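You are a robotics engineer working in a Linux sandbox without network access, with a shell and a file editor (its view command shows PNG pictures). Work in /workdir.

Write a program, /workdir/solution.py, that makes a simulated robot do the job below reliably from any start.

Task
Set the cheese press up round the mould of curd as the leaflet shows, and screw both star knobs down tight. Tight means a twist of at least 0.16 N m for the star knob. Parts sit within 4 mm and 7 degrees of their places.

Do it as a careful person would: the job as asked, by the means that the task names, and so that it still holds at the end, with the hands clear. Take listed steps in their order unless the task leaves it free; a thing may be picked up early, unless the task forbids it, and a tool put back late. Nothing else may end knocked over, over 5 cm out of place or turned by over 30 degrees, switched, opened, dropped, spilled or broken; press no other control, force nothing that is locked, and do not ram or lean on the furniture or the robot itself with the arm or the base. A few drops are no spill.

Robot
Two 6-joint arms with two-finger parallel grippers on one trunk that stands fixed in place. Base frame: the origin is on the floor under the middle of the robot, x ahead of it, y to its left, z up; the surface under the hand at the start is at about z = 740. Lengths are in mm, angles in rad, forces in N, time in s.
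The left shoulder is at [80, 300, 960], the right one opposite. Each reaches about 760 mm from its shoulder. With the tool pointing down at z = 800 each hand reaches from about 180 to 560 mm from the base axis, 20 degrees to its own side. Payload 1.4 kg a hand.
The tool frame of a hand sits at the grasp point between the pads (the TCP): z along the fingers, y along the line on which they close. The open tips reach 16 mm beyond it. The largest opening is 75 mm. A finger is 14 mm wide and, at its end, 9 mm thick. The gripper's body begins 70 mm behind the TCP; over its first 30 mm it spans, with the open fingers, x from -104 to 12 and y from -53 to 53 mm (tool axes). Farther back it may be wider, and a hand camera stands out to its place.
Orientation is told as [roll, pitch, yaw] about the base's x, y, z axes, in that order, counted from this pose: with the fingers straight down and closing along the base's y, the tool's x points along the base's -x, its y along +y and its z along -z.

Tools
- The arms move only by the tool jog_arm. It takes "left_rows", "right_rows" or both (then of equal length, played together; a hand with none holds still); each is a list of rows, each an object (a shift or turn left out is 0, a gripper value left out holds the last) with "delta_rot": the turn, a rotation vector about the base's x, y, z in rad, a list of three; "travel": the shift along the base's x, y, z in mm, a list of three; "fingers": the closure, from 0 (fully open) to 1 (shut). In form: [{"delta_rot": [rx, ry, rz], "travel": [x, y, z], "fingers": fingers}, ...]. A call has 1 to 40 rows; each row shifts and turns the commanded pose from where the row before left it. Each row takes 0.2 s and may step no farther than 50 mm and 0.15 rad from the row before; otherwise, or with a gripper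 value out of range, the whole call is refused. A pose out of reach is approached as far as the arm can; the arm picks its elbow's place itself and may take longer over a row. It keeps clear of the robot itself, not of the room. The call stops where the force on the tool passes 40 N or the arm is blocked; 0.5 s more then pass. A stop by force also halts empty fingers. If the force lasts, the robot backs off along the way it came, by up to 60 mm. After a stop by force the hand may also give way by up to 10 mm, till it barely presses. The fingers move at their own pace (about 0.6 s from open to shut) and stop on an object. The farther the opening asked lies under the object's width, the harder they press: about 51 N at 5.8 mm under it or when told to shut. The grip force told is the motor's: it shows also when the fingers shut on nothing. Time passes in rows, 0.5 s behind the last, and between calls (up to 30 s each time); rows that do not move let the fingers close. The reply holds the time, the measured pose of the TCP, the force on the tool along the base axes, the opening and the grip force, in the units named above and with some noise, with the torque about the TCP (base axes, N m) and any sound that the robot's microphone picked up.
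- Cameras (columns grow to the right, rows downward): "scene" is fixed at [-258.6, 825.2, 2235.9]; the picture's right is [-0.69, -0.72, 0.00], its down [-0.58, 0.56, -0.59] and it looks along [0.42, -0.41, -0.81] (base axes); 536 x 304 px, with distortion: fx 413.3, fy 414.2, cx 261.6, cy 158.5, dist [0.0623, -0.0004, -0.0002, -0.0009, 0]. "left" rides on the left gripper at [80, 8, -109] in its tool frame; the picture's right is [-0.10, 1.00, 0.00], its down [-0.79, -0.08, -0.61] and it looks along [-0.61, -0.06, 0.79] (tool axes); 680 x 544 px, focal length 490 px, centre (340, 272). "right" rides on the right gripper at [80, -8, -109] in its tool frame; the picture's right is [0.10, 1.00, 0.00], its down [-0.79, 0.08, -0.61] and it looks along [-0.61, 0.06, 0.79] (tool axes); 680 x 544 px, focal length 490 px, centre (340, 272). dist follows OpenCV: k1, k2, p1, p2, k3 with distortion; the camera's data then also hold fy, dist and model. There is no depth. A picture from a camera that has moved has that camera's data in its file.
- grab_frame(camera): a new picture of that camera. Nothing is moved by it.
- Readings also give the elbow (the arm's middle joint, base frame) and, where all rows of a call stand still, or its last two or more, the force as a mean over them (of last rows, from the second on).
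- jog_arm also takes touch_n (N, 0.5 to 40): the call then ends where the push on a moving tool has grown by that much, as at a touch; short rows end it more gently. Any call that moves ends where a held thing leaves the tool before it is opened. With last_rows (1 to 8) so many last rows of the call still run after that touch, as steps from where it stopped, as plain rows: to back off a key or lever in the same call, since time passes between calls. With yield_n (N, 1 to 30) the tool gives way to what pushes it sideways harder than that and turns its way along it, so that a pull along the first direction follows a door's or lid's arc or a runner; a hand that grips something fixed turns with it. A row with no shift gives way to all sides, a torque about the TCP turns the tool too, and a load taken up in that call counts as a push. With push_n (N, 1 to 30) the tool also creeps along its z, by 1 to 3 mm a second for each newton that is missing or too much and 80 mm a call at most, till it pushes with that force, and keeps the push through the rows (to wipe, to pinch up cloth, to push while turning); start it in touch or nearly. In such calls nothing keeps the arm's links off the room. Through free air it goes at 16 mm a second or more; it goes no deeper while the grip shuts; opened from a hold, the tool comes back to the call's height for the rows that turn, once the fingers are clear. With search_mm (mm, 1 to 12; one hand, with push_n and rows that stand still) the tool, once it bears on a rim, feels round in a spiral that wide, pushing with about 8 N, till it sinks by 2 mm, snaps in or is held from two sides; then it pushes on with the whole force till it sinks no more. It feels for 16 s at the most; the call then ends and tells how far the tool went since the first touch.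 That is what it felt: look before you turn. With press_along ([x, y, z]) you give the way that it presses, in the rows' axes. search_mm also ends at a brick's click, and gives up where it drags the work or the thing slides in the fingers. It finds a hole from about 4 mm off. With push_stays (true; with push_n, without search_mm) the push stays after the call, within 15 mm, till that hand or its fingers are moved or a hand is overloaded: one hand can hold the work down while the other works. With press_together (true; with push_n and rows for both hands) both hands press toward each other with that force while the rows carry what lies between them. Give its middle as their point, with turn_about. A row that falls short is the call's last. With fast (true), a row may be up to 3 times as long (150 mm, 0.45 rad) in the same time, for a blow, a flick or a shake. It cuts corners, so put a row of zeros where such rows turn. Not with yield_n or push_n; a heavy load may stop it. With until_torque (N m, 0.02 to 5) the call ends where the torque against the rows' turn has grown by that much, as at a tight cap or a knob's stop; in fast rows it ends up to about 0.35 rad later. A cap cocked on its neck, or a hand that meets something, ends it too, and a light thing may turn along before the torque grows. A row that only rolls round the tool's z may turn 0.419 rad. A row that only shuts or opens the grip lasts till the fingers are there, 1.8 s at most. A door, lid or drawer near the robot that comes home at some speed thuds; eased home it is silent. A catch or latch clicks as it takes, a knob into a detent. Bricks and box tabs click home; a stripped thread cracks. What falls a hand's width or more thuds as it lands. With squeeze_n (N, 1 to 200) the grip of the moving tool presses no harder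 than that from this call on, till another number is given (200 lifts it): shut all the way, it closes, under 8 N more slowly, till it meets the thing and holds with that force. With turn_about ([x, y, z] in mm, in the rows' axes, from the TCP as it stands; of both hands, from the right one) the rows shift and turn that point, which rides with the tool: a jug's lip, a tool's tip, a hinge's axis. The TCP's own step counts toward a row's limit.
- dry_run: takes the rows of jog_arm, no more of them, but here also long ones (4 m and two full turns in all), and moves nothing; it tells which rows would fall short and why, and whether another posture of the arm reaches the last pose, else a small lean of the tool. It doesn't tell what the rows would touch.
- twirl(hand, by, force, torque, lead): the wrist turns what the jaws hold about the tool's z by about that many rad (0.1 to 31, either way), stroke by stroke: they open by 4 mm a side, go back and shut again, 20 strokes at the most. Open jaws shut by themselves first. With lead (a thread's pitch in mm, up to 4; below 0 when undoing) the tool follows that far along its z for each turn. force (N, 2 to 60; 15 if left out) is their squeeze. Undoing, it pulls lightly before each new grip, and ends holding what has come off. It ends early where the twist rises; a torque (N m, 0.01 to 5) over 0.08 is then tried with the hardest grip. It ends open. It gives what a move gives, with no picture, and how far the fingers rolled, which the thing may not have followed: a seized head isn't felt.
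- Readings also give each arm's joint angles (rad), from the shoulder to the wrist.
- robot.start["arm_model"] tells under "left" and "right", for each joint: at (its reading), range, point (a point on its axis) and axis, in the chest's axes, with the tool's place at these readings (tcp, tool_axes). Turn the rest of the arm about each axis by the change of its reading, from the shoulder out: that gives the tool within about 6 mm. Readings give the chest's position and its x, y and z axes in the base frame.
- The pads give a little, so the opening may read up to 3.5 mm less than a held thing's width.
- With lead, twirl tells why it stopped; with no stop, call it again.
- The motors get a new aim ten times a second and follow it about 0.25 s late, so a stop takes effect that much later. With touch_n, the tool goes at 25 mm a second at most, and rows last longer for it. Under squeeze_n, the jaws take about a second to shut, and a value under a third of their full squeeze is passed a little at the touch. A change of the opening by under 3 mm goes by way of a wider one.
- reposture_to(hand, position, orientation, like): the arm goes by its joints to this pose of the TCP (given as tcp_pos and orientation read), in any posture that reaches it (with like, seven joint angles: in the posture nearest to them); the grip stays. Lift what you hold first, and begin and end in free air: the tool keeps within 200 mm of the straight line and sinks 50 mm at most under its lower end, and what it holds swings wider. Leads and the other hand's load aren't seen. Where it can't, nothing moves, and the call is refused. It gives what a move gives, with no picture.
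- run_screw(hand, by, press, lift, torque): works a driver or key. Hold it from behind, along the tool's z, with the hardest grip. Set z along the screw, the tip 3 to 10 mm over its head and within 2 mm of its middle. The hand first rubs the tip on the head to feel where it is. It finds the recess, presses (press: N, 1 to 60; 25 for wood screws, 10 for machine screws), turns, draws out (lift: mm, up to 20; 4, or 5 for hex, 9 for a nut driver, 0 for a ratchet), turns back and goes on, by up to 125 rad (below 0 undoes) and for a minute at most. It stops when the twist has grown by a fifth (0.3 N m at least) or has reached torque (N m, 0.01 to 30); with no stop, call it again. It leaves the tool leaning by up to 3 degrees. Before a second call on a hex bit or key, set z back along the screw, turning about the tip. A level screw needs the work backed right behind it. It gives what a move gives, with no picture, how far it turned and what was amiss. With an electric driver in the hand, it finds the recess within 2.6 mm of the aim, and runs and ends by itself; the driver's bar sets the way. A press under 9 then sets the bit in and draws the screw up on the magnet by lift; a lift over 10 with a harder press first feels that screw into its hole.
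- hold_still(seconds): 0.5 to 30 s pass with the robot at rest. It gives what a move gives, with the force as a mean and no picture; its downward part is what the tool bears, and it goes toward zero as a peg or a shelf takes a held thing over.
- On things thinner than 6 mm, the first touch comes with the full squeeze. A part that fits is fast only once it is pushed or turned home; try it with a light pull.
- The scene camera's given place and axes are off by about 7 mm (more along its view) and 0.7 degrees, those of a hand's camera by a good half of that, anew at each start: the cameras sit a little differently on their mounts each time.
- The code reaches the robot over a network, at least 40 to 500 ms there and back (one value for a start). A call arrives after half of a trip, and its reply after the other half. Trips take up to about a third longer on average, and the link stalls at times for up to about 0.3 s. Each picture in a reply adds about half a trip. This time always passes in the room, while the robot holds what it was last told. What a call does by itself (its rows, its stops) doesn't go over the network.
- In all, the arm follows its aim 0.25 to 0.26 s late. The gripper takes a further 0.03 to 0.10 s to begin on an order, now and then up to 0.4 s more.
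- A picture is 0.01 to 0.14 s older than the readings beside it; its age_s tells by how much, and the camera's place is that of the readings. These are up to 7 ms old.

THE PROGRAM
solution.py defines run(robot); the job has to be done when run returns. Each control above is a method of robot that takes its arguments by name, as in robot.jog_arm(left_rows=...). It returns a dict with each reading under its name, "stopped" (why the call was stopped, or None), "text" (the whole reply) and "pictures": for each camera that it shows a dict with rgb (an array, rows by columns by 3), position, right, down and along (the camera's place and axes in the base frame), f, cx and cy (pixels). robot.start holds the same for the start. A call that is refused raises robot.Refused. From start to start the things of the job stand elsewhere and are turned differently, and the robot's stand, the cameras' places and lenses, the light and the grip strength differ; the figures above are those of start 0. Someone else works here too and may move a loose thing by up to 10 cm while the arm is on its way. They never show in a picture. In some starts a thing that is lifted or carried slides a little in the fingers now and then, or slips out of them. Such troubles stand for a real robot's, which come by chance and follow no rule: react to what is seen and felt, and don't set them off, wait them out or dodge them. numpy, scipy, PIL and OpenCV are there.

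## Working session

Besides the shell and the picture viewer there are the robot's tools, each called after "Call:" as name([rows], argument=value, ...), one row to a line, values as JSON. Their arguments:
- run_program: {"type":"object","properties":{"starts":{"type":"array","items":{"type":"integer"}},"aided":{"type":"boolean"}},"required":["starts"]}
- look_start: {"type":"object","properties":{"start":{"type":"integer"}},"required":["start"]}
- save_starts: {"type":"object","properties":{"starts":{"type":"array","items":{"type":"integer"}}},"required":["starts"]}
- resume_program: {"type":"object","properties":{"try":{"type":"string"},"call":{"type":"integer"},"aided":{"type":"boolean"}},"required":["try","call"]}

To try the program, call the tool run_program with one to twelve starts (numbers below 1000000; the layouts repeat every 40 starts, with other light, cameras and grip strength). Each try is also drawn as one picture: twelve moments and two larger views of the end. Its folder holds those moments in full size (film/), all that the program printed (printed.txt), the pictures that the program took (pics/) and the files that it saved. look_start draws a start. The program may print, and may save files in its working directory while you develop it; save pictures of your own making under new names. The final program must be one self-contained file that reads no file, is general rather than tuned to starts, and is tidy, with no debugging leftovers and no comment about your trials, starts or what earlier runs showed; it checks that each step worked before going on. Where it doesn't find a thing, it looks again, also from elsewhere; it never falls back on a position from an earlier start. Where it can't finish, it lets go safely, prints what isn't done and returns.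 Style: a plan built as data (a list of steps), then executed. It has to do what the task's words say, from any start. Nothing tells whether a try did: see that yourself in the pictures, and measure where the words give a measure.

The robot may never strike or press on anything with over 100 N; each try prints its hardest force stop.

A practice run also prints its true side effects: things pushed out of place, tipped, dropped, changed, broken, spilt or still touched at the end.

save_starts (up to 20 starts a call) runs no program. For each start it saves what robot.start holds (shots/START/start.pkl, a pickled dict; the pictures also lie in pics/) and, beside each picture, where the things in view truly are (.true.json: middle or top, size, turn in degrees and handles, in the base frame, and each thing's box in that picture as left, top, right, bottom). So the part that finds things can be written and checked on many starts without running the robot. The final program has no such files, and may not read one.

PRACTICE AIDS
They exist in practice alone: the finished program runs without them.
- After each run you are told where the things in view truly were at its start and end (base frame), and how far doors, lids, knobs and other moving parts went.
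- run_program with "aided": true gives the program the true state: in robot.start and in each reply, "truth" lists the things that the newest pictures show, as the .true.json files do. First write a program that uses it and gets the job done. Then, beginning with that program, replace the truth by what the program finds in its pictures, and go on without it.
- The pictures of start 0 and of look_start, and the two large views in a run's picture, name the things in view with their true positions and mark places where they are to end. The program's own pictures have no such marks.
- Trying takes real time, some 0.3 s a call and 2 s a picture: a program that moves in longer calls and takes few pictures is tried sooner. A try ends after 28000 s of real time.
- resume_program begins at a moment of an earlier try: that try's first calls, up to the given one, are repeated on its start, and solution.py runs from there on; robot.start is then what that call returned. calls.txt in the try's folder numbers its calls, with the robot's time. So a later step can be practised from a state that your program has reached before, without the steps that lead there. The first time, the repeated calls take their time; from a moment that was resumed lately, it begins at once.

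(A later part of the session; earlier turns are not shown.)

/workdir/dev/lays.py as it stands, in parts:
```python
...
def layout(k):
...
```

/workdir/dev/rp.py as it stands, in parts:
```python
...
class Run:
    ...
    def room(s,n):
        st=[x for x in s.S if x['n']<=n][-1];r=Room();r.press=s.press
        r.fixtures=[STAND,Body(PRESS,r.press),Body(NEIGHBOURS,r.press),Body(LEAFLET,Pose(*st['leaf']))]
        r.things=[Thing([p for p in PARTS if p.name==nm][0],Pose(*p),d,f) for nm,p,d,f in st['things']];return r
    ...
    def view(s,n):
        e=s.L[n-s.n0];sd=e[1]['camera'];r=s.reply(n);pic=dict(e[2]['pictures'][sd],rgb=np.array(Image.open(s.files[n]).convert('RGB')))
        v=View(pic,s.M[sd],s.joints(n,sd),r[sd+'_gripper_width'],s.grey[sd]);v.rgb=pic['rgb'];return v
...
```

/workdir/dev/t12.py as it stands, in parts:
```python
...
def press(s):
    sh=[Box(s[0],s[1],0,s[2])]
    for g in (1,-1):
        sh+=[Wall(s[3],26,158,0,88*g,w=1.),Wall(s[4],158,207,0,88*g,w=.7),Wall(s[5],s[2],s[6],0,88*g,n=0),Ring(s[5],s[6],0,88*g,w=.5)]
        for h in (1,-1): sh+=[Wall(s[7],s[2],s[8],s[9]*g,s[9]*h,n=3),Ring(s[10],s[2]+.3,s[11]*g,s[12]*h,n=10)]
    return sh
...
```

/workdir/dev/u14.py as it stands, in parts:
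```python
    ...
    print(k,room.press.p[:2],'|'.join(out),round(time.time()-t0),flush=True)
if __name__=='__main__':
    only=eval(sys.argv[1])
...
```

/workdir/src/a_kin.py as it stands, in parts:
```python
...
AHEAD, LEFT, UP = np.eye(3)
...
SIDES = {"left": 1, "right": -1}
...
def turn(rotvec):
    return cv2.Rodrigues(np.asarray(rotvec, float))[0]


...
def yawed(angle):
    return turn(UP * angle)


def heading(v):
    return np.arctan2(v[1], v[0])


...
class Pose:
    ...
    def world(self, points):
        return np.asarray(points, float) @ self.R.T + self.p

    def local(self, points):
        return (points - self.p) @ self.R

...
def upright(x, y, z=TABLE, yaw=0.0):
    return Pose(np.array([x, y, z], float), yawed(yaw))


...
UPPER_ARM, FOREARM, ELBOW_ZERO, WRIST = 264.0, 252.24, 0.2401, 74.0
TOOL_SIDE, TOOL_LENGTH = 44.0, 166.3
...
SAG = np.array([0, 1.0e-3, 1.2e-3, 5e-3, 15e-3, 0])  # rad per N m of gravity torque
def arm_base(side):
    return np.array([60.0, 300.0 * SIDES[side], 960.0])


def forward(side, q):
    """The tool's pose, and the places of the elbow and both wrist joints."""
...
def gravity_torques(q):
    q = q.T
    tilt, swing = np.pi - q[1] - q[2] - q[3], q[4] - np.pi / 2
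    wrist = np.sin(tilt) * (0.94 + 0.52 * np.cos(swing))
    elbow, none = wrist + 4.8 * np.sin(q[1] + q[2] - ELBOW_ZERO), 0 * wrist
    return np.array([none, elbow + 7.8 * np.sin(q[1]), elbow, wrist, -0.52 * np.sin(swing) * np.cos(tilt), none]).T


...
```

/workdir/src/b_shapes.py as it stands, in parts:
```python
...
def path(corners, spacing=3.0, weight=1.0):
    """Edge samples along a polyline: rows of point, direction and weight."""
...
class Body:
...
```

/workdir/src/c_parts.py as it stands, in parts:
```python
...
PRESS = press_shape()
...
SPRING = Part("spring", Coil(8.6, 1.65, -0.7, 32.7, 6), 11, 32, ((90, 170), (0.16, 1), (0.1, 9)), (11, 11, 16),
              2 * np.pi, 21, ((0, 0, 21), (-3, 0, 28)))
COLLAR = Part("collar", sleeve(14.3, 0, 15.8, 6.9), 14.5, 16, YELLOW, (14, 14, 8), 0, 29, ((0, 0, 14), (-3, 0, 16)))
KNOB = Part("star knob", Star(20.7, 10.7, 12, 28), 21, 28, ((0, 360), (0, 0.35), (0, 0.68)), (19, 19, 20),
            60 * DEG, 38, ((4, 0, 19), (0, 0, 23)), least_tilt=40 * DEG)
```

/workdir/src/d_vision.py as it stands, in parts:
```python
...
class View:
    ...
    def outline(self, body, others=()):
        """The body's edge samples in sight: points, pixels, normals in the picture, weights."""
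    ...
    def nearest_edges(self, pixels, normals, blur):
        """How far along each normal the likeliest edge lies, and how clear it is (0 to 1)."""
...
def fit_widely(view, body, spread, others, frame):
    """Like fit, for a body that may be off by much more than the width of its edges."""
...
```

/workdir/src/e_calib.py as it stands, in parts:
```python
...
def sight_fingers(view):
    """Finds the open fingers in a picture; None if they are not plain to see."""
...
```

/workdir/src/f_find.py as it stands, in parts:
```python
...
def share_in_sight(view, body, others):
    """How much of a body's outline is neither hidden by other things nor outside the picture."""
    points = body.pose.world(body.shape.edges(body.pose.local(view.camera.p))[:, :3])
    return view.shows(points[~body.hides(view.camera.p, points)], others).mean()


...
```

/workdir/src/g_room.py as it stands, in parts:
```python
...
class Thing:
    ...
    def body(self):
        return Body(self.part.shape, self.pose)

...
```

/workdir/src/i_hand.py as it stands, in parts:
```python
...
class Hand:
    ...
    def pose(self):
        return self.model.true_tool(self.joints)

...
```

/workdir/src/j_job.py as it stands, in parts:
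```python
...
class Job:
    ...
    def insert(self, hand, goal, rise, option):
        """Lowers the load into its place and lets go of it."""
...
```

View /workdir/dev/m1.png

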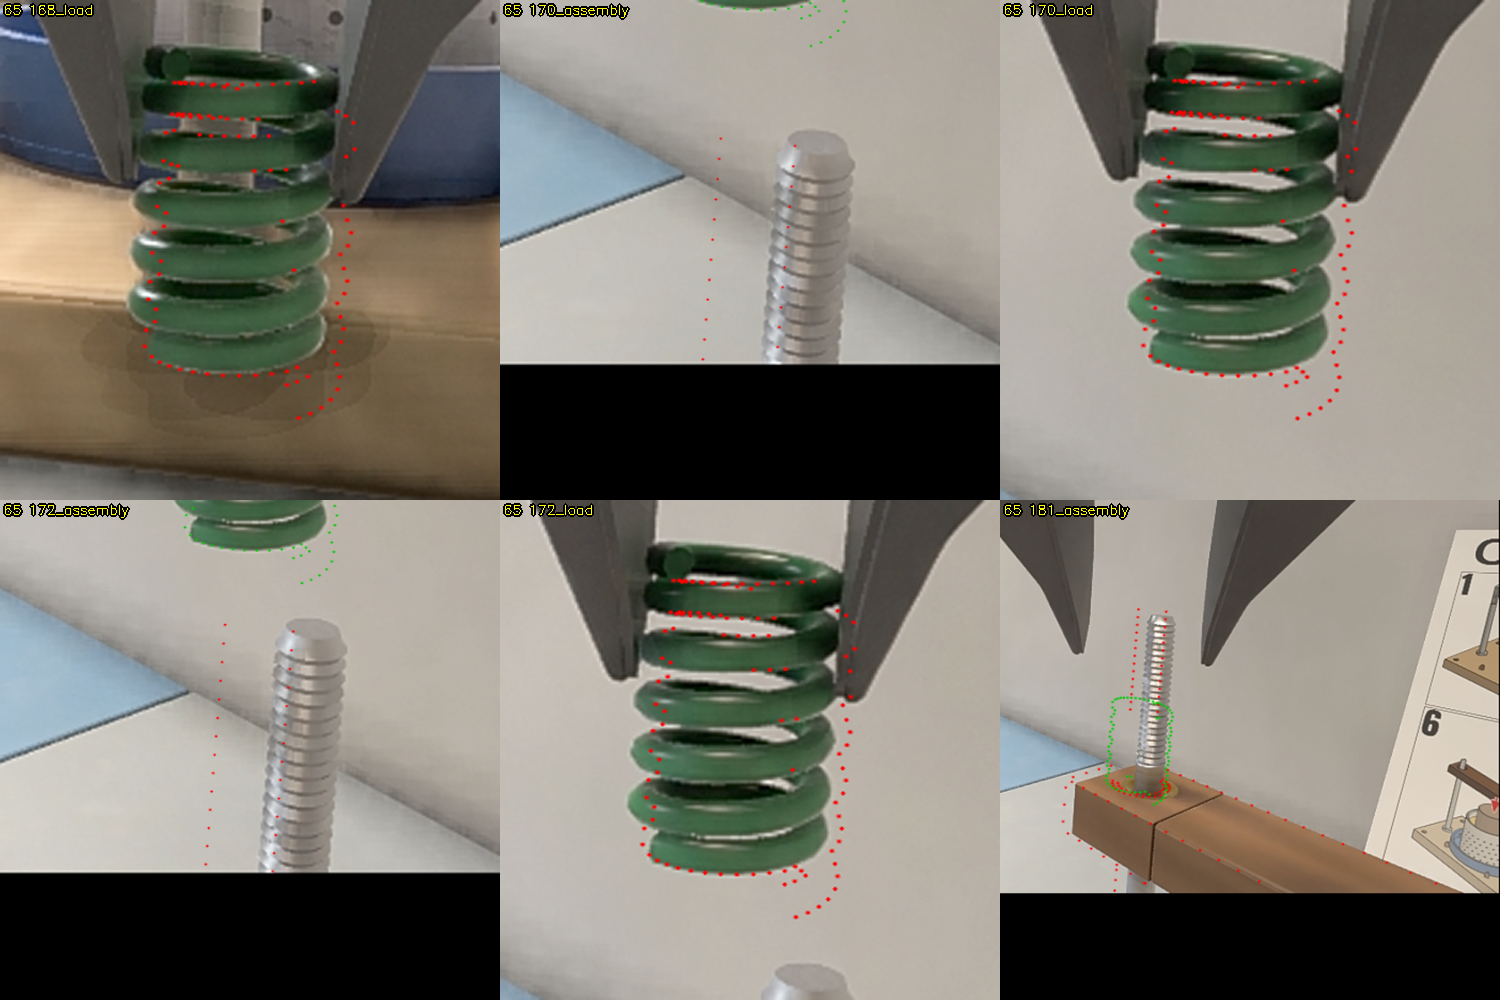

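```bash
cd /workdir; ls runs/014_start65 | head -40; ls shots/25 shots/25/pics; cat shots/25/pics/*scene.true.json 2>/dev/null | head -c 1500; cat dev/lays.py; ls runs
```

```text
calls.txt
film
film.png
lines.txt
log.pkl
ov
pics
printed.txt
solution.py
state0.pkl
state1.pkl
state2.pkl
state3.pkl
state4.pkl
state5.pkl
shots/25:
pics
start.pkl

shots/25/pics:
000_left.json
000_left.png
000_left.true.json
000_right.json
000_right.png
000_right.true.json
000_scene.json
000_scene.png
000_scene.true.json
{"time_s": 0.0, "things": [{"name": "whey tray", "centre": [384.0, 251.0, 751.0], "size": [124.0, 124.0, 22.0], "yaw": 92.0, "tilt": 0, "foot_top_z": [740.0, 762.0], "box": [198, 191, 238, 228]}, {"name": "curd mould", "centre": [556.0, 201.0, 779.0], "size": [88.0, 88.0, 78.0], "yaw": 79.0, "tilt": 0, "foot_top_z": [740.0, 818.0], "box": [194, 153, 204, 183]}, {"name": "press follower", "centre": [555.0, 350.0, 763.0], "size": [78.0, 78.0, 46.0], "yaw": -86.0, "tilt": 0, "foot_top_z": [740.0, 786.0], "box": [147, 190, 172, 212]}, {"name": "pusher block", "centre": [372.0, 393.0, 761.0], "size": [52.0, 51.0, 42.0], "yaw": 131.0, "tilt": 0, "foot_top_z": [740.0, 782.0], "box": [178, 231, 197, 253]}, {"name": "pressure bar", "centre": [340.0, -46.0, 749.0], "size": [212.0, 36.0, 18.0], "yaw": -87.0, "tilt": 0, "foot_top_z": [740.0, 758.0], "box": [270, 138, 308, 185]}, {"name": "press spring", "centre": [463.0, -79.0, 756.0], "size": [22.0, 21.0, 32.0], "yaw": -132.0, "tilt": 0, "foot_top_z": [740.0, 772.0], "box": [263, 132, 269, 140]}, {"name": "brass collar", "centre": [340.0, -233.0, 748.0], "size": [29.0, 29.0, 16.0], "yaw": 25.0, "tilt": 0, "foot_top_z": [740.0, 756.0], "box": [315, 126, 323, 134]}, {"name": "press spring", "centre": [415.0, -278.0, 756.0], "size": [22.0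, 21.0, 32.0], "yaw": -8.0, "tilt": 0, "foot_top_z": [740.0, 772.0], "box": [306, 108, 313, 117]}, {"name": "brass collar", "centre": [476.0, -298.0, 748.0], "size": [29.0, 29.0, 16.0], "yaw": -151.0, "tilimport json
KIND=dict(tray=TRAY,mould=MOULD,follower=FOLLOWER,block=BLOCK,bar=BAR,spring=SPRING,collar=COLLAR,knob=KNOB)
def layout(k):
    T={}
    for f in glob.glob(f'/workdir/shots/{k}/**/*.true.json',recursive=True):
        d=json.load(open(f));d=d if isinstance(d,list) else d.get('things',d)
        for t in d: T[(t['name'],tuple(t['centre']))]=t
    N={t['name']:t for t in T.values()}
    for n,o in (('cream spout',(-127,-565)),('linen tray',(-166,657)),('separator leaflet',(143,-675))):
        if n in N: c=np.array(N[n]['centre'][:2])-o
    room=Room();room.press=upright(*c);lf=N.get('press leaflet',dict(centre=c+[190,-150],yaw=-90))
    room.fixtures=[STAND,Body(PRESS,room.press),Body(NEIGHBOURS,room.press),Body(LEAFLET,upright(*lf['centre'][:2],yaw=(lf['yaw']+90)*DEG)@upright(-96.5,0,0)@LEAFLET_LEAN)]
    room.things=[Thing(KIND[t['name'].split()[-1]],upright(*t['centre'][:2],yaw=t['yaw']*DEG)) for t in T.values() if t['name'].split()[-1] in KIND and t['name'] not in('linen tray','tap block')]
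    return room
002_start1
004_start1
005_start6
006_start1
006_start3
007_start17
007_start23
008_start17
009_start17
010_start17
011_start17
012_start17
013_start17
013_start2
013_start31
013_start7
014_start42
014_start47
014_start54
014_start61
014_start65
014_start71
```

```bash
cd /workdir; export OMP_NUM_THREADS=1; cat > dev/d1.py <<'E'
"""edge observations of known bodies in all pictures of a run"""
from rp import *
exec(open('/workdir/dev/lays.py').read())
def obs(v,body,others,m):
    pts,px,nr,w=v.outline(Body(body.shape,m.pose),others);g,c=v.nearest_edges(px,nr,1.0);k=np.flatnonzero((c>.3)&(abs(g)<1.5))
    k=k[np.linspace(0,len(k)-1,min(len(k),50)).astype(int)]
    return m.pose.local(pts[k]),nr[k],px[k]+g[k,None]*nr[k]
for d in sys.argv[1:]:
    R=Run(d);lay=layout(int(d.split('start')[1])%40);out=[];t0=time.time()
    for n in sorted(R.files):
        v=R.view(n);room=R.room(max(n,R.S[0]['n']));fitted=[t for t in room.things if t.fitted];sd=v.model.side
        loose=[t for t in lay.things if any(u.part is t.part and np.linalg.norm(u.pose.p-t.pose.p)<25 for u in room.things)]
        allb=[room.fixtures[1],room.fixtures[3]]+[t.body for t in fitted+loose]
        for t in [None]+loose:
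            b=Body(PRESS,room.press) if t is None else Body(t.part.shape,min((u for u in room.things if u.part is t.part),key=lambda u:np.linalg.norm(u.pose.p-t.pose.p)).pose)
            oth=[o for o in allb if o.shape is not b.shape or np.linalg.norm(o.pose.p-b.pose.p)>25]
            if np.linalg.norm(b.pose.p-v.camera.p)>(650 if t is None else 450) or share_in_sight(v,b,oth)<(.25 if t is None else .5): continue
            if t is not None and t.part is SPRING: continue
            m=fit_widely(v,b,np.array([6,6,4,.008,.008,.012 if t is None else .1 if t.part.period else 1e-3]),oth,Pose(b.pose.p,np.eye(3)))
            if m.score>.58 and m.samples>45:
                out.append(dict(n=n,sd=sd,q=v.joints,f=v.focal,c=v.centre,kind=t.part.name if t else 'press',true=t and (t.pose.p,t.pose.R),seen=(m.pose.p,m.pose.R),score=m.score,obs=obs(v,b,oth,m),eye=v.camera.p))
        if v.opening>74 and sum(o['kind']=='fingers' and o['sd']==sd for o in out)<5:
            s=sight_fingers(v)
            if s: out.append(dict(n=n,sd=sd,q=v.joints,f=v.focal,c=v.centre,kind='fingers',pts=s.points,px=s.pixels))
    pickle.dump(out,open(f'/workdir/dev/obs_{d}.pkl','wb'));print(d,len(R.files),len(out),time.time()-t0,flush=True)
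E
(python dev/d1.py 014_start42 014_start47 014_start61 013_start2 013_start7 & python dev/d1.py 014_start54 014_start65 014_start71 013_start17 013_start31; wait)
```

```text
014_start54 111 130 150.06100511550903
014_start42 121 137 157.31353163719177
014_start65 67 90 122.03250622749329
014_start47 112 120 140.1990942955017
014_start71 57 90 105.48910307884216
014_start61 35 101 112.32986497879028
013_start2 41 80 94.95604395866394
013_start17 141 168 180.23062586784363
Still running in the background as job /tmp/bash_jobs.1000/50e4f858d12f (pid 4672).
```

```bash
cd /workdir; export OMP_NUM_THREADS=1; cat > dev/d2.py <<'E'
from rp import *
from scipy.spatial.transform import Rotation as Ro
KINDS=['press','whey tray','mould','follower','pusher block','bar','collar','star knob']
G=dict(off=[.006,.007,.012,.06,.03,.06],cam=[5,5,5,.007,.007,.007],base=[4,4,4],sag=[.5]*4,gain=[.01]*6,link=[2.]*5,twist=[.01]*8,lens=[.005,2,2],ecc=[.005]*12)
def rx(ax,a):
    return Ro.from_rotvec(a[:,None]*np.array(ax,float)).as_matrix()
def fk(sd,q,P):
    s=SIDES[sd];g=gravity_torques(q);sag=SAG.copy();sag[1:5]*=1+P['sag']
    q0=np.array([0,.473,1.623,1.049,1.57,0])
    q=q+P['off']+sag*g+P['gain']*(q-q0)+P['ecc'][:6]*np.sin(q-q0)*0+P['ecc'][6:]*(np.cos(q-q0)-1)
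    L=np.array([UPPER_ARM,FOREARM,WRIST,TOOL_SIDE,TOOL_LENGTH])+P['link'];t=P['twist']
    R=turn([t[0],t[1],0])@rx(UP,-s*q[:,0])@turn([t[2],0,0]);p=arm_base(sd)+P['base']+R@[20,0,0]
    R=R@rx(LEFT,q[:,1]);p=p+R@[0,0,L[0]]
    R=R@turn([t[3],0,t[4]])@rx(LEFT,q[:,2]-ELBOW_ZERO);p=p+R@[0,0,L[1]]
    R=R@turn([t[5],0,0])@rx(LEFT,q[:,3]+ELBOW_ZERO)@turn([0,0,t[6]]);p=p+R@[0,0,L[2]]
    R=R@rx(AHEAD,-s*(q[:,4]-np.pi/2))@turn([0,t[7],0])@rx(UP,-s*q[:,5])
    return p+R@[L[3],0,L[4]],R
def unpack(x,use):
    P={k:np.zeros(len(v)) for k,v in G.items()};i=0
    for k in use: P[k]=x[i:i+len(G[k])];i+=len(G[k])
    return P
class Data:
    def __init__(s,d,sel=lambda o:True):
        s.R=Run(d);s.O=[o for o in pickle.load(open(f'/workdir/dev/obs_{d}.pkl','rb')) if sel(o)]
        s.by={}
        for sd in SIDES:
            O=[o for o in s.O if o['sd']==sd and o['kind']!='fingers'];F=[o for o in s.O if o['sd']==sd and o['kind']=='fingers']
            idx=np.concatenate([[i]*len(o['obs'][0]) for i,o in enumerate(O)])
            Rw=np.array([np.eye(3) if o['kind']=='press' else yawed(heading(o['seen'][1][:,0])) for o in O]);pw=np.array([np.zeros(3) if o['kind']=='press' else o['true'][0] for o in O])
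            loc=np.concatenate([o['obs'][0] for o in O])
            s.by[sd]=dict(O=O,idx=idx,q=np.array([o['q'] for o in O]),rel=np.einsum('nij,nj->ni',Rw[idx],loc),pw=pw[idx],kind=np.array([KINDS.index(o['kind']) for o in O])[idx],
                nr=np.concatenate([o['obs'][1] for o in O]),px=np.concatenate([o['obs'][2] for o in O]),f=O[0]['f'],c=O[0]['c'],
                fp=np.concatenate([o['pts'] for o in F]),fx=np.concatenate([o['px'] for o in F]),nf=len(F))
    def res(s,sd,P,press,scale):
        b=s.by[sd];p,R=fk(sd,b['q'],P);m=s.R.M[sd].given_mount;mp=m.p+P['cam'][:3];mR=turn(P['cam'][3:])@m.R
        cp=p+R@mp;cR=R@mR;w=b['rel']*(1+scale[b['kind']])[:,None];k=b['kind']==0
        w=np.where(k[:,None],upright(press[0],press[1],yaw=press[2]).world(w),w+b['pw'])
        a=np.einsum('nji,nj->ni',cR[b['idx']],w-cp[b['idx']]);f=b['f']*(1+P['lens'][0]);c=b['c']+P['lens'][1:]
        r=((f*a[:,:2]/a[:,2:]+c-b['px'])*b['nr']).sum(1)
        af=(b['fp']-mp)@mR
        return r,(f*af[:,:2]/af[:,2:]+c-b['fx']).ravel(),a[:,2]
    def solve(s,use,train=lambda o:True):
        sp=np.concatenate([G[k] for k in use]);n=len(sp);spread=np.r_[200,200,.5,[1e-6]+[.02]*7,sp,sp];x0=np.zeros(len(spread));x0[:3]=*s.R.press.p[:2],heading(s.R.press.R[:,0]);ex=x0.copy()
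        for k,sd in enumerate(SIDES):
            m=s.R.M[sd];x0[11+k*n:11+k*n+15]=np.r_[m.errors[:12],m.shift]
        W={sd:np.array([train(o) for o in s.by[sd]['O']])[s.by[sd]['idx']] for sd in SIDES}
        def f(x):
            out=[(x-ex)/spread]
            for k,sd in enumerate(SIDES):
                r,rf,z=s.res(sd,unpack(x[11+k*n:11+(k+1)*n],use),x[:3],x[3:11]);out+=[(r/np.hypot(3,490*2/z))[W[sd]],rf/s.by[sd]['nf']**.5]
            return np.concatenate(out)
        x=least_squares(f,x0,x_scale=spread,loss='soft_l1',f_scale=1.,ftol=1e-5).x
        s.x=x;s.P={sd:unpack(x[11+k*n:11+(k+1)*n],use) for k,sd in enumerate(SIDES)}
        return s.report()
    def report(s):
        out=[]
        for sd in SIDES:
            r,rf,z=s.res(sd,s.P[sd],s.x[:3],s.x[3:11]);b=s.by[sd]
            for i,o in enumerate(b['O']):
                k=b['idx']==i;sh=np.linalg.solve(b['nr'][k].T@b['nr'][k]+.5*np.eye(2),b['nr'][k].T@r[k]);o['err']=sh*z[k].mean()/490;o['z']=z[k].mean();out.append(o)
        return out
def stat(O):
    e=np.array([np.linalg.norm(o['err']) for o in O]);return np.percentile(e,[50,80,95]).round(1)
if __name__=='__main__':
  for d in sys.argv[1:]:
    D=Data(d);B=['off','cam','base'];n0=D.R.S[0]['n']
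    print(d,'cal only',stat([o for o in D.solve(B,lambda o:o['kind']=='press' and o['n']<24) if o['n']>n0]),end=' ')
    for use in (B,B+['sag'],B+['gain'],B+['link'],B+['twist'],B+['lens'],list(G)):
        print(use[-1],stat([o for o in D.solve(use) if o['n']>n0]),end=' ')
    print(flush=True)
E
python - <<'E'
import sys;sys.path.insert(0,'/workdir/dev')
from d2 import *
q=np.array([[.3,.5,1.5,.7,1.2,.4]])
for sd in SIDES:
    p,R=fk(sd,q,unpack([],[]));t=forward(sd,q+SAG*gravity_torques(q))[0];print(p-t.p,np.abs(R-t.R).max())
E
```

```text
[[ 0. -0.  0.]] 4.440892098500626e-16
[[0. 0. 0.]] 4.440892098500626e-16
```

```bash
cd /workdir; export OMP_NUM_THREADS=1; cat /tmp/bash_jobs.1000/50e4f858d12f/stdout | tail -2; time (python dev/d2.py 014_start42 014_start47 014_start61 013_start2 013_start7 & python dev/d2.py 014_start54 014_start65 014_start71 013_start17 013_start31; wait)
```

```text
013_start17 141 168 180.23062586784363
013_start7 40 71 92.57214570045471
014_start42 cal only [3.7 5.2 6.8] base [1.  1.5 2.5] sag [0.9 1.5 2.4] gain [0.9 1.4 2.5] link [0.8 1.5 2.3] twist [0.8 1.1 1.6] lens [0.9 1.5 2.3] ecc [0.6 0.9 1.1] 
014_start54 cal only [4.7 7.9 9.9] base [1.3 1.8 2.3] sag [1.2 1.8 2.2] gain [1.  1.6 2.1] link [1.  1.7 2.2] twist [0.9 1.4 1.7] lens [1.2 1.8 2.4] ecc [0.7 1.1 1.6] 
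014_start47 cal only [4.2 5.7 7. ] base [0.9 1.4 1.7] sag [0.8 1.2 1.7] gain [0.8 1.2 1.7] link [0.9 1.3 1.7] twist [0.8 1.2 1.4] lens [0.9 1.4 1.8] ecc [0.7 1.1 1.4] 
014_start65 cal only [4.4 7.5 9.3] base [0.9 1.3 2.1] sag [0.7 1.1 1.6] gain [0.7 1.  1.5] link [0.7 1.2 1.8] twist [0.6 0.8 1.2] lens [0.9 1.2 2.1] ecc [0.5 0.8 1.2] 
014_start71 cal only [2.1 3.4 4. ] base [1.  1.6 2.1] sag [1.  1.6 2. ] gain [0.9 1.4 1.9] link [1.  1.6 2. ] twist [0.8 1.3 2.1] lens [1.  1.5 2. ] ecc [0.8 1.3 1.7] 
014_start61 cal only [8.  9.  9.5] base [0.5 0.7 1.1] sag [0.5 0.7 0.9] gain [0.4 0.6 0.7] link [0.5 0.6 0.8] twist [0.4 0.6 0.7] lens [0.4 0.6 0.9] ecc [0.3 0.5 0.7] 
013_start2 cal only [5.  6.5 7.6] base [1.2 1.4 1.7] sag [1.1 1.4 1.6] gain [1.1 1.4 1.6] link [0.8 1.2 1.5] twist [0.6 0.8 1.3] lens [0.9 1.4 1.6] ecc [0.5 0.7 1.1] 
013_start17 cal only [ 9.3 11.2 13.1] base [0.8 1.1 1.7] sag [0.6 1.  1.6] gain [0.6 1.  1.5] link [0.7 1.1 1.8] twist [0.6 0.9 1.2] lens [0.7 1.1 1.7] ecc [0.5 0.8 1.1] 
013_start31 cal only [3.8 5.5 6.5] base [1.  1.7 4.1] sag [0.9 1.7 4. ] gain [1.  1.6 3.9] link [1.  1.8 4. ] twist [1.  1.6 3.9] lens [0.9 1.7 4.1] ecc [1.  1.5 3.6] 
013_start7 cal only [4.8 5.7 5.9] base [1.1 1.6 2.2] sag [1.  1.3 2.1] gain [0.8 1.2 1.9] link [1.  1.3 2.1] twist [0.8 1.1 1.6] lens [1.1 1.5 2.3] ecc [0.7 1.  1.4] 
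real	1m28.916s
user	2m26.460s
sys	0m1.776s
```

```bash
cd /workdir; export OMP_NUM_THREADS=1; cat > dev/d3.py <<'E'
from d2 import *
class Slam(Data):
    def __init__(s,d):
        super().__init__(d);s.keys=sorted({tuple(o['true'][0]) for o in s.O if o.get('true')})
        for b in s.by.values():
            b['lm']=np.array([s.keys.index(tuple(o['true'][0])) if o['true'] else len(s.keys) for o in b['O']])[b['idx']];b['pw0']=b['pw'].copy()
    def setlm(s,d):
        d=np.c_[np.r_[d.reshape(-1,2),[[0,0]]],np.zeros(len(s.keys)+1)]
        for b in s.by.values(): b['pw']=b['pw0']+d[b['lm']]
    def solve(s,use,train,frozen=False,floor=2.,scale=0,x0=None):
        sp=np.concatenate([G[k] for k in use]);n=len(sp);L=2*len(s.keys)
        spread=np.r_[1e-3,1e-3,1e-6,[1e-6]+[max(scale,1e-6)]*7,sp,sp,[50]*L];ex=np.zeros(len(spread));ex[:3]=*s.R.press.p[:2],heading(s.R.press.R[:,0])
        if x0 is None:
            x0=ex.copy()
            for k,sd in enumerate(SIDES):
                m=s.R.M[sd];x0[11+k*n:11+k*n+15]=np.r_[m.errors[:12],m.shift]
        if frozen: ex=x0.copy();spread[:-L]*=1e-5
        W={sd:np.array([train(o) for o in s.by[sd]['O']])[s.by[sd]['idx']] for sd in SIDES}
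        def f(x):
            out=[(x-ex)/spread];s.setlm(x[-L:])
            for k,sd in enumerate(SIDES):
                r,rf,z=s.res(sd,unpack(x[11+k*n:11+(k+1)*n],use),x[:3],x[3:11]);out+=[(r/np.hypot(3,490*floor/z))[W[sd]],rf/s.by[sd]['nf']**.5]
            return np.concatenate(out)
        x=least_squares(f,x0,x_scale=spread,loss='soft_l1',f_scale=1.,ftol=1e-4).x;s.setlm(x[-L:])
        s.x=x;s.P={sd:unpack(x[11+k*n:11+(k+1)*n],use) for k,sd in enumerate(SIDES)}
        return s.report()
def causal(D,use,once=False,**kw):
    N=[st['n'] for st in D.R.S]+[9999];E=[];x=None
    for a,b in zip(N,N[1:]):
        if not any(a<o['n']<=b for o in D.O): continue
        O=D.solve(use,lambda o:o['n']<=(N[0] if once else a),x0=x,**kw);x=D.x;seen={tuple(o['true'][0]) for o in O if o['true'] and o['n']<=N[0]}
        E+=[dict(o) for o in O if a<o['n']<=b and o['z']<260 and (not o['true'] or tuple(o['true'][0]) in seen)]
    return E
if __name__=='__main__':
  for d in sys.argv[1:]:
    D=Slam(d);B=['off','cam','base']
    print(d,'now',stat(causal(D,B,True,frozen=True)),'survey',stat(causal(D,B,True)),'online',stat(causal(D,B)),'twist',stat(causal(D,B+['twist'])),'all',stat(causal(D,list(G))),flush=True)
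E
time (python dev/d3.py 014_start42 014_start47 014_start61 013_start2 013_start7 & python dev/d3.py 014_start54 014_start65 014_start71 013_start17 013_start31; wait)
```

```text
014_start42 now [2.2 3.1 4.7] survey [2.1 4.  6.4] online [2. 3. 4.] twist [1.2 1.8 2.8] all [1.1 1.6 2.8]
014_start54 now [1.8 2.8 3.9] survey [2.2 3.  4.4] online [1.7 3.2 4.7] twist [1.6 2.8 3.7] all [1.4 2.7 3.8]
014_start65 now [1.4 2.7 3.3] survey [1.  2.2 2.9] online [1.1 2.3 4.4] twist [0.9 1.9 2.9] all [0.7 1.6 2. ]
014_start71 now [1.3 2.  2.6] survey [1.4 2.  2.8] online [2.  2.8 4. ] twist [1.8 2.9 3.1] all [2.3 3.  4. ]
014_start47 now [1.8 3.3 4.1] survey [2. 3. 6.] online [1.1 2.  5.6] twist [1.1 2.2 6.1] all [1.2 2.4 5.5]
014_start61 now [6.7 6.9 7.6] survey [7.1 7.3 7.6] online [7.1 7.3 7.6] twist [3.2 3.4 4.4] all [3.2 3.3 3.4]
013_start2 now [1.8 3.5 3.7] survey [2.3 3.6 4.1] online [1.6 3.6 4.1] twist [1.3 2.2 3. ] all [1.  2.5 3.9]
013_start7 now [2.5 4.2 4.5] survey [2.5 5.8 6.5] online [2.7 5.8 6.5] twist [1.9 4.1 5.6] all [2.2 5.2 6.2]
013_start17 now [1.8 2.5 3.1] survey [1.5 2.2 2.9] online [1.1 1.6 2.5] twist [0.8 1.2 1.7] all [1.  1.2 1.7]
013_start31 now [3.1 4.8 6.5] survey [2.5 2.9 6.2] online [2.5 2.9 6.2] twist [2.1 3.3 5.5] all [1.8 2.9 5. ]
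real	4m54.762s
user	9m2.069s
sys	0m3.277s
```

```bash
cd /workdir; export OMP_NUM_THREADS=1; cat > dev/d4.py <<'E'
from d2 import *
np.set_printoptions(linewidth=250,suppress=True,precision=1)
for d in sys.argv[1:]:
    D=Data(d);B=['off','cam','base'];D.solve(B+['twist','sag','lens','link'])
    for sd in SIDES: P=D.P[sd];print(d[9:].ljust(2),sd[0],'off',P['off']*1e3,'base',P['base'],'tw',P['twist']*1e3,'sag',P['sag'],'link',P['link'],'lens',P['lens']*[1e3,1,1],'cam',P['cam']*[1,1,1,1e3,1e3,1e3])
    print('   scale',D.x[4:11]*100,D.x[:3])
E
time (python dev/d4.py 014_start42 014_start47  013_start2 > /tmp/a & python dev/d4.py 014_start54 014_start65  013_start17 >/tmp/b; wait; cat /tmp/a /tmp/b)
```

```text
42 l off [ -9.8  -5.4   6.4 -17.6 -47.1  48.7] base [-3.   4.2  0.6] tw [  1.8 -16.1   3.7   2.5   2.2   1.2  -0.3   2.8] sag [ 0.2 -0.2 -0.2 -0.8] link [-0.7  1.   5.1  1.1 -4.9] lens [ 1.2 -0.8 -0.8] cam [ 1.6  0.2  1.   0.9 -1.2 -1.9]
42 r off [ -7.1   2.8   6.5 -29.6 -30.9 -39.2] base [-4.2 -0.7 -1.8] tw [  0.5 -23.5  -0.7   1.3  -0.1   0.6  -3.2   4.4] sag [0.1 0.1 0.2 0.1] link [-0.8  0.3  4.1 -0.3 -5.2] lens [-1.1  0.9  0.1] cam [-1.2 -3.1 -1.4  0.1 -2.1 -0.6]
   scale [-0.5  0.2  0.5 -1.2  0.   0.1  0.9] [452.9  95.2   0. ]
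47 l off [  3.2   0.7  -1.1 -49.   -7.   -7.9] base [-11.7   4.1  -0.1] tw [ -8.7 -24.7   1.5  -1.4  -0.6  -0.2   3.5  -2.4] sag [ 0.5  0.7  1.  -0.1] link [-0.6  1.4  3.2 -0.  -1.4] lens [1.1 1.  0.7] cam [-1.5  1.2  2.5 -1.4  0.7 -0.9]
47 r off [  3.5  -2.3  -3.2  37.7  11.  -14.8] base [ 8.1  0.6 -2.7] tw [  0.1 -11.7  -0.5   2.1   2.9   1.2   0.6  -0.3] sag [-0.  -0.5 -0.1 -0.5] link [-0.8  0.5 -0.1  0.5 -0.4] lens [-0.3  1.9 -1.1] cam [ 4.9 -0.9 -6.8  4.  -4.6 -1.9]
   scale [-0.3 -1.  -0.3 -1.  -0.3  0.5  0.5] [ 502.9 -104.7   -0. ]
2  l off [ -9.6  -0.2   3.7 -20.9 -46.1  45.7] base [-3.8  5.6  0.4] tw [ -1.6 -18.7   8.4   2.   -1.3   0.5  -4.1   4.7] sag [ 0.  -0.   0.  -0.3] link [-0.4  1.5 -0.3  1.4  0.1] lens [ 1.  -0.9 -0.4] cam [ 1.  -1.9 -0.1 -2.4 -5.1  0.6]
2  r off [ -1.6  -0.2   2.3 -17.2 -27.  -44.3] base [-4.1 -1.7 -1.7] tw [ -2.2 -17.8   2.4   2.   -3.9   5.3  -1.6  -2.1] sag [-0.2  0.  -0.   0.2] link [ 0.1  0.6  0.8 -1.6 -0.2] lens [-2.6 -0.5  0.5] cam [ 4.1 -3.2 -1.8  1.9 -2.3 -2. ]
   scale [-0.2  0.4  0.2 -1.1  0.2  0.   1.4] [452.6  95.    0. ]
54 l off [ 17.6   0.3   6.9  24.8  44.1 -79.2] base [ 5.6 -2.9 -3.2] tw [ -7.8 -25.1   0.   -1.5   1.6  -1.7   1.1   1.4] sag [0.1 0.4 0.2 0.2] link [-0.1  2.   3.3  0.3 -3.1] lens [2.  0.2 2.3] cam [ 1.2 -0.1 -2.  -4.8 -3.1 -1.3]
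54 r off [ 9.7  1.6  0.  33.6 15.5 48.7] base [ 7.7 -2.4 -1.4] tw [  1.7 -19.2  -1.8  -1.2  -2.1  -1.2  -0.3   3.4] sag [0.2 0.1 0.1 0.4] link [ 0.9  1.5  2.2  1.3 -1.7] lens [0.2 1.  0.1] cam [-1.2 -2.1  1.6  4.7  4.8  1.7]
   scale [-0.5 -0.1  0.2 -1.2  0.2  0.7  0.8] [452.6 -54.9   0. ]
65 l off [ 12.5  -1.7  -5.8  -1.   14.5 -35.8] base [-3.  -0.8 -0. ] tw [ -3.8 -13.2   0.7  -3.    1.   -7.6   5.7  -5.3] sag [ 0.4 -0.1 -0.2  1.4] link [ 0.   0.8 -0.4  0.9 -1.1] lens [ 5.1 -0.6  1.4] cam [-5.   1.7  4.4  8.   0.1  2.2]
65 r off [  6.2  -2.9   3.  -33.6  17.5  49.1] base [-6.8 -2.  -0. ] tw [  1.8 -19.3  -2.2   2.2  -0.4  -1.6  -7.3   4.3] sag [-0.2  0.1 -0.4  0.3] link [-0.3  0.6  2.   0.  -0.4] lens [-0.6  0.1 -0.3] cam [-2.6  2.8  7.2  4.1 -1.4 -2.5]
   scale [ 0.3  0.1  0.4 -0.5  0.1 -0.2  1.2] [452.   45.2   0. ]
17 l off [ 15.7  -8.3   5.6  52.3  26.7 -12.9] base [14.2 -0.5 -5.1] tw [ -3.4 -12.3  -1.4  -2.5   4.   -4.6   6.6   2.6] sag [ 0.3 -0.8  0.7  0.4] link [ 0.4 -0.  -1.   0.6  0.4] lens [ 0.2 -0.2  1. ] cam [-5.5 -1.7 -0.7 -4.4  0.4 -2.9]
17 r off [  1.8   1.3  12.4  20.9 -18.3 -73.8] base [ 8.4  0.8 -5.9] tw [  4.3 -25.6   5.5  -5.2  -6.1   0.8   1.6   8.8] sag [ 0.  -0.7  0.2  0.1] link [ 1.4 -0.2 -0.8  0.5 -0.5] lens [-0.4 -0.7  0.3] cam [-1.5 -3.4  2.5 -1.7 -0.3 -1.2]
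   scale [-0.2 -0.1 -0.3 -0.6  0.2  0.3  1.4] [452.8  45.4   0. ]
real	0m12.380s
user	0m20.708s
sys	0m0.573s
```

```bash
cd /workdir; export OMP_NUM_THREADS=1; cat > dev/d5.py <<'E'
from d2 import *
import d2
from scipy.sparse import lil_matrix
np.set_printoptions(linewidth=250,suppress=True,precision=1)
RUNS='014_start42 014_start47 014_start61 013_start2 013_start7 014_start54 014_start65 014_start71 013_start17 013_start31'.split()
DS=[Data(d) for d in RUNS];G['twist']=[.03]*8;G['sag']=[2.]*4;G['base']=[6,6,6]
def joint(shared,own,show=True):
    ss=np.concatenate([[]]+[G[k] for k in shared]);so=np.concatenate([G[k] for k in own]);ns,no=len(ss)+8,len(so);blk=3+2*no
    spread=np.r_[[1e-6]+[.02]*7,ss,np.tile(np.r_[200,200,.5,so,so],len(DS))];ex=np.zeros(len(spread))
    for i,D in enumerate(DS): ex[ns+i*blk:][:2]=D.R.press.p[:2]
    x=ex.copy()
    for i,D in enumerate(DS):
        for k,sd in enumerate(SIDES): m=D.R.M[sd];x[ns+i*blk+3+k*no:][:15]=np.r_[m.errors[:12],m.shift]
    def Ps(xs,xo,k):
        P=unpack(xo[3+k*no:3+(k+1)*no],own);S=unpack(xs[8:],shared)
        if k: S['twist']=S['twist']*[-1,1,-1,-1,-1,-1,-1,1]
        return {a:P[a]+S[a] for a in P}
    def f(D,xs,xo):
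        out=[]
        for k,sd in enumerate(SIDES):
            r,rf,z=D.res(sd,Ps(xs,xo,k),xo[:3],xs[:8]);out+=[r/np.hypot(3,490*1./z),rf/D.by[sd]['nf']**.5]
        return np.concatenate(out)
    for it in range(7):
        H=np.diag(spread**-2.);g=(x-ex)/spread**2;cost=(((x-ex)/spread)**2).sum()
        for i,D in enumerate(DS):
            ii=np.r_[:ns,ns+i*blk:ns+(i+1)*blk];y=x[ii];r=f(D,y[:ns],y[ns:]);J=[]
            for j in range(len(y)):
                z=y.copy();h=spread[ii[j]]*1e-3;z[j]+=h;J.append((f(D,z[:ns],z[ns:])-r)/h)
            J=np.array(J).T;w=1/(1+(r/.6)**2) if it>1 else 1/np.sqrt(1+r*r);H[np.ix_(ii,ii)]+=J.T@(J*w[:,None]);g[ii]+=J.T@(w*r);cost+=(.36*np.log1p((r/.6)**2)).sum()
        x=x-np.linalg.solve(H,g)
    O=[]
    for i,D in enumerate(DS):
        xo=x[ns+i*blk:][:blk];D.x=np.r_[xo[:3],x[:8]];D.P={sd:Ps(x[:ns],xo,k) for k,sd in enumerate(SIDES)};O+=[o for o in D.report() if o['n']>D.R.S[0]['n']]
    print(shared,own[3:],'cost %.0f'%cost,np.percentile([np.linalg.norm(o['err']) for o in O],[50,80,95])*10,{k:(v*(1 if k in('link','sag','lens') else 1e3)) for k,v in unpack(x[8:ns],shared).items() if k in shared},flush=True)
    return x
B=['off','cam','base']
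if __name__=='__main__':
    for sh,ow in eval(sys.argv[1]): x=joint(sh,B+ow)
    print('scale',x[:8]*100)
    for D in DS:
        for sd in SIDES: P=D.P[sd];print(D.R.d[-2:],sd[0],'off',P['off']*1e3,'base',P['base'],'tw',P['twist']*1e3,'cam',P['cam']*[1,1,1,1e3,1e3,1e3])
E
time (python dev/d5.py "[([],[]),(['sag'],[]),(['link'],[]),(['gain'],[]),(['ecc'],[]),(['twist'],[])]" > /tmp/a & python dev/d5.py "[(['twist','sag','link','gain','ecc','lens'],[]),(['twist','sag','link'],['gain']),(['twist','sag','link'],['sag']),(['twist','sag','link'],['lens']),(['twist','sag','link'],['twist']),(['twist','sag','link'],[])]" >/tmp/b; wait; head -7 /tmp/a; cat /tmp/b)
```

```text
[] [] cost 6823 [ 8.3 15.4 23.3] {}
['sag'] [] cost 6500 [ 8.  14.1 22.8] {'sag': array([ 0.5, -0.8,  0.4,  1.4])}
['link'] [] cost 6344 [ 7.8 14.3 23.1] {'link': array([ 0.1,  0.3,  1. ,  1.6, -1.7])}
['gain'] [] cost 6277 [ 8.1 13.3 21.8] {'gain': array([-1.4,  7.3,  2.3, -0.7, -9.3, -1. ])}
['ecc'] [] cost 6726 [ 8.7 14.9 23. ] {'ecc': array([ 0. ,  0. ,  0. ,  0. ,  0. ,  0. ,  3.6, -6. ,  0.3, -2.7, -7.5,  1.4])}
['twist'] [] cost 5113 [ 7.4 12.2 18.1] {'twist': array([ -1.5, -18. ,  -0.7,   1.3,   1.4,  -0.6,   2. ,  -3.7])}
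scale [-0.  -0.5 -0.1 -0.1 -1.5  0.   0.4  0.7]
['twist', 'sag', 'link', 'gain', 'ecc', 'lens'] [] cost 4666 [ 7.  11.3 16.5] {'sag': array([ 0.1, -0. ,  1. ,  0.1]), 'gain': array([ 0.4,  5.2,  4.6,  3. , -1.1, -1.1]), 'link': array([-0.9,  0.6,  2.1,  0.7, -2.4]), 'twist': array([ -1.5, -17.8,  -1. ,   1.2,   2.1,  -0.1,   1.5,   3.2]), 'lens': array([0. , 0.4, 1.8]), 'ecc': array([0. , 0. , 0. , 0. , 0. , 0. , 2.5, 1.6, 1.3, 2.4, 5.2, 0. ])}
['twist', 'sag', 'link'] ['gain'] cost 4422 [ 6.7 10.7 16.9] {'sag': array([-0. ,  0.2,  0.3,  0.1]), 'link': array([-0.8,  0.8,  1.7,  0.3, -2. ]), 'twist': array([ -1.3, -17.2,  -0.7,   0.8,   2. ,  -0.5,   1.8,   4.4])}
['twist', 'sag', 'link'] ['sag'] cost 4582 [ 6.9 11.3 16.5] {'sag': array([ 0.1, -0. ,  0.1,  0.2]), 'link': array([-0.3,  1.2,  1.2,  0.5, -1.9]), 'twist': array([ -1.9, -18.4,  -0.6,   0.6,   1.7,  -0.6,   1.6,   2.5])}
['twist', 'sag', 'link'] ['lens'] cost 4665 [ 6.9 11.3 16.7] {'sag': array([ 0.2, -0. ,  0.4,  0.1]), 'link': array([-0.2,  1.3,  2.1,  0.7, -2.2]), 'twist': array([ -2.2, -19. ,  -0.7,   0.9,   1.6,  -0.3,   2.1,   3.1])}
['twist', 'sag', 'link'] ['twist'] cost 4129 [ 6.2 10.1 16.4] {'sag': array([ 0.3, -0.2,  0.4, -0.1]), 'link': array([-0.1,  1. ,  2.6,  0.5, -2.2]), 'twist': array([ -2.3, -19.2,  -1. ,   0.1,   1.2,  -0.4,   1.7,   5. ])}
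['twist', 'sag', 'link'] [] cost 4746 [ 7.  11.4 17.2] {'sag': array([ 0.2,  0. ,  0.2, -0. ]), 'link': array([-0.4,  1.3,  1.9,  0.6, -2.2]), 'twist': array([ -1.8, -18.7,  -1. ,   0.9,   1.8,  -0.3,   2.1,   2.8])}
scale [ 0.  -0.3  0.2  0.2 -1.4  0.1  0.5  0.8]
42 l off [ -7.4  -2.1   2.8 -16.7 -42.3  47.2] base [-3.3  5.6 -1. ] tw [ -1.8 -18.7  -1.    0.9   1.8  -0.3   2.1   2.8] cam [ 1.6 -0.2  0.9 -2.2 -2.3 -4.9]
42 r off [ -5.5   1.6  10.4 -31.  -32.9 -42.3] base [-3.6 -1.2  2.2] tw [  1.8 -18.7   1.   -0.9  -1.8   0.3  -2.1   2.8] cam [-1.4 -2.8 -1.7  3.2  0.   1.5]
47 l off [  1.7  -0.3   6.7 -55.5  -9.8 -10.5] base [-11.2   1.9   1.6] tw [ -1.8 -18.7  -1.    0.9   1.8  -0.3   2.1   2.8] cam [-1.3  0.9  2.8 -1.5 -0.4 -0.6]
47 r off [  3.7  -1.5  -1.7  32.3   5.1 -16.2] base [ 7.   1.2 -3. ] tw [  1.8 -18.7   1.   -0.9  -1.8   0.3  -2.1   2.8] cam [ 4.7 -0.4 -6.7  9.1 -6.6  2.4]
61 l off [ 5.  -4.1 -0.4  6.8 29.5 -3.3] base [-0.  -3.8 -3. ] tw [ -1.8 -18.7  -1.    0.9   1.8  -0.3   2.1   2.8] cam [ 4.5  3.5 -4.   4.3 -5.1  4. ]
61 r off [  8.8   3.9   0.4 -66.9  27.9   8. ] base [-15.2   0.6   3.2] tw [  1.8 -18.7   1.   -0.9  -1.8   0.3  -2.1   2.8] cam [-1.1  1.1  4.4  5.9  1.5  0.9]
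t2 l off [ -5.7  -3.3   1.4 -16.1 -38.   49.1] base [-4.   5.7 -1.7] tw [ -1.8 -18.7  -1.    0.9   1.8  -0.3   2.1   2.8] cam [ 1.1 -1.7 -0.1 -2.7 -6.  -0.4]
t2 r off [ -5.1   1.    0.4 -21.5 -31.2 -42. ] base [-3.6 -2.3 -2.2] tw [  1.8 -18.7   1.   -0.9  -1.8   0.3  -2.1   2.8] cam [ 4.5 -2.9 -1.7  2.9 -4.4 -1.6]
t7 l off [  5.   -2.    6.1 -50.8  -4.9  -5.5] base [-10.5   2.3   0.9] tw [ -1.8 -18.7  -1.    0.9   1.8  -0.3   2.1   2.8] cam [ 4.4 -2.1 -2.6  4.5 -5.9  2.8]
t7 r off [  1.9   1.9  -8.4  40.4   3.6 -15.2] base [ 7.1  1.2 -3.4] tw [  1.8 -18.7   1.   -0.9  -1.8   0.3  -2.1   2.8] cam [ 0.5  0.3  2.4  1.5 -5.3  1. ]
54 l off [ 14.2  -9.1  10.1  23.2  41.3 -78. ] base [ 6.4 -4.8 -4. ] tw [ -1.8 -18.7  -1.    0.9   1.8  -0.3   2.1   2.8] cam [ 1.2 -0.1 -1.8 -5.1  0.6 -1. ]
54 r off [ 9.7  2.  -0.4 32.8 18.  48.7] base [ 7.6 -2.  -1.4] tw [  1.8 -18.7   1.   -0.9  -1.8   0.3  -2.1   2.8] cam [-1.4 -2.   1.3  6.5  7.7  3.5]
65 l off [  6.5   7.5  -8.6 -10.2   9.7 -35.7] base [-4.7 -2.   1.1] tw [ -1.8 -18.7  -1.    0.9   1.8  -0.3   2.1   2.8] cam [-5.4  1.7  4.9  7.1  2.3  1.9]
65 r off [  7.1  -9.3   9.7 -35.   18.2  44.3] base [-6.5 -1.1 -0.2] tw [  1.8 -18.7   1.   -0.9  -1.8   0.3  -2.1   2.8] cam [-2.6  2.4  7.3  2.4 -2.3 -3.8]
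71 l off [ -4.2   0.  -11.6  21.8 -23.2  12.1] base [ 1.3  2.4 -4.9] tw [ -1.8 -18.7  -1.    0.9   1.8  -0.3   2.1   2.8] cam [-1.6 -0.8 -0.2  0.4 -3.   0.8]
71 r off [ 7.7  1.1 -3.1  3.5 11.  45.9] base [ 0.6 -1.7 -0.4] tw [  1.8 -18.7   1.   -0.9  -1.8   0.3  -2.1   2.8] cam [ 0.9  0.3  0.6 -4.8  3.4 -0.4]
17 l off [  8.4  -4.    5.7  49.   22.4 -16.7] base [12.4 -2.  -3.1] tw [ -1.8 -18.7  -1.    0.9   1.8  -0.3   2.1   2.8] cam [-5.6 -1.6 -0.6 -4.2  2.7 -2.7]
17 r off [ -1.5  -9.   13.5  26.6 -17.1 -70.2] base [ 9.6  0.4 -1.5] tw [  1.8 -18.7   1.   -0.9  -1.8   0.3  -2.1   2.8] cam [-1.4 -3.3  2.4 -2.   0.2 -1.4]
31 l off [ -6.3  -0.4  -2.9  17.  -27.5  11.9] base [ 3.1  2.8 -2.7] tw [ -1.8 -18.7  -1.    0.9   1.8  -0.3   2.1   2.8] cam [-0.5 -0.7  4.9 -2.6 -0.8  0.7]
31 r off [ 5.3  0.6  3.3 -0.1  9.6 35.6] base [ 1.9 -1.1  0.9] tw [  1.8 -18.7   1.   -0.9  -1.8   0.3  -2.1   2.8] cam [ 2.  -1.3  4.6  3.5  3.3  3.2]
real	2m4.187s
user	3m23.120s
sys	0m1.519s
```

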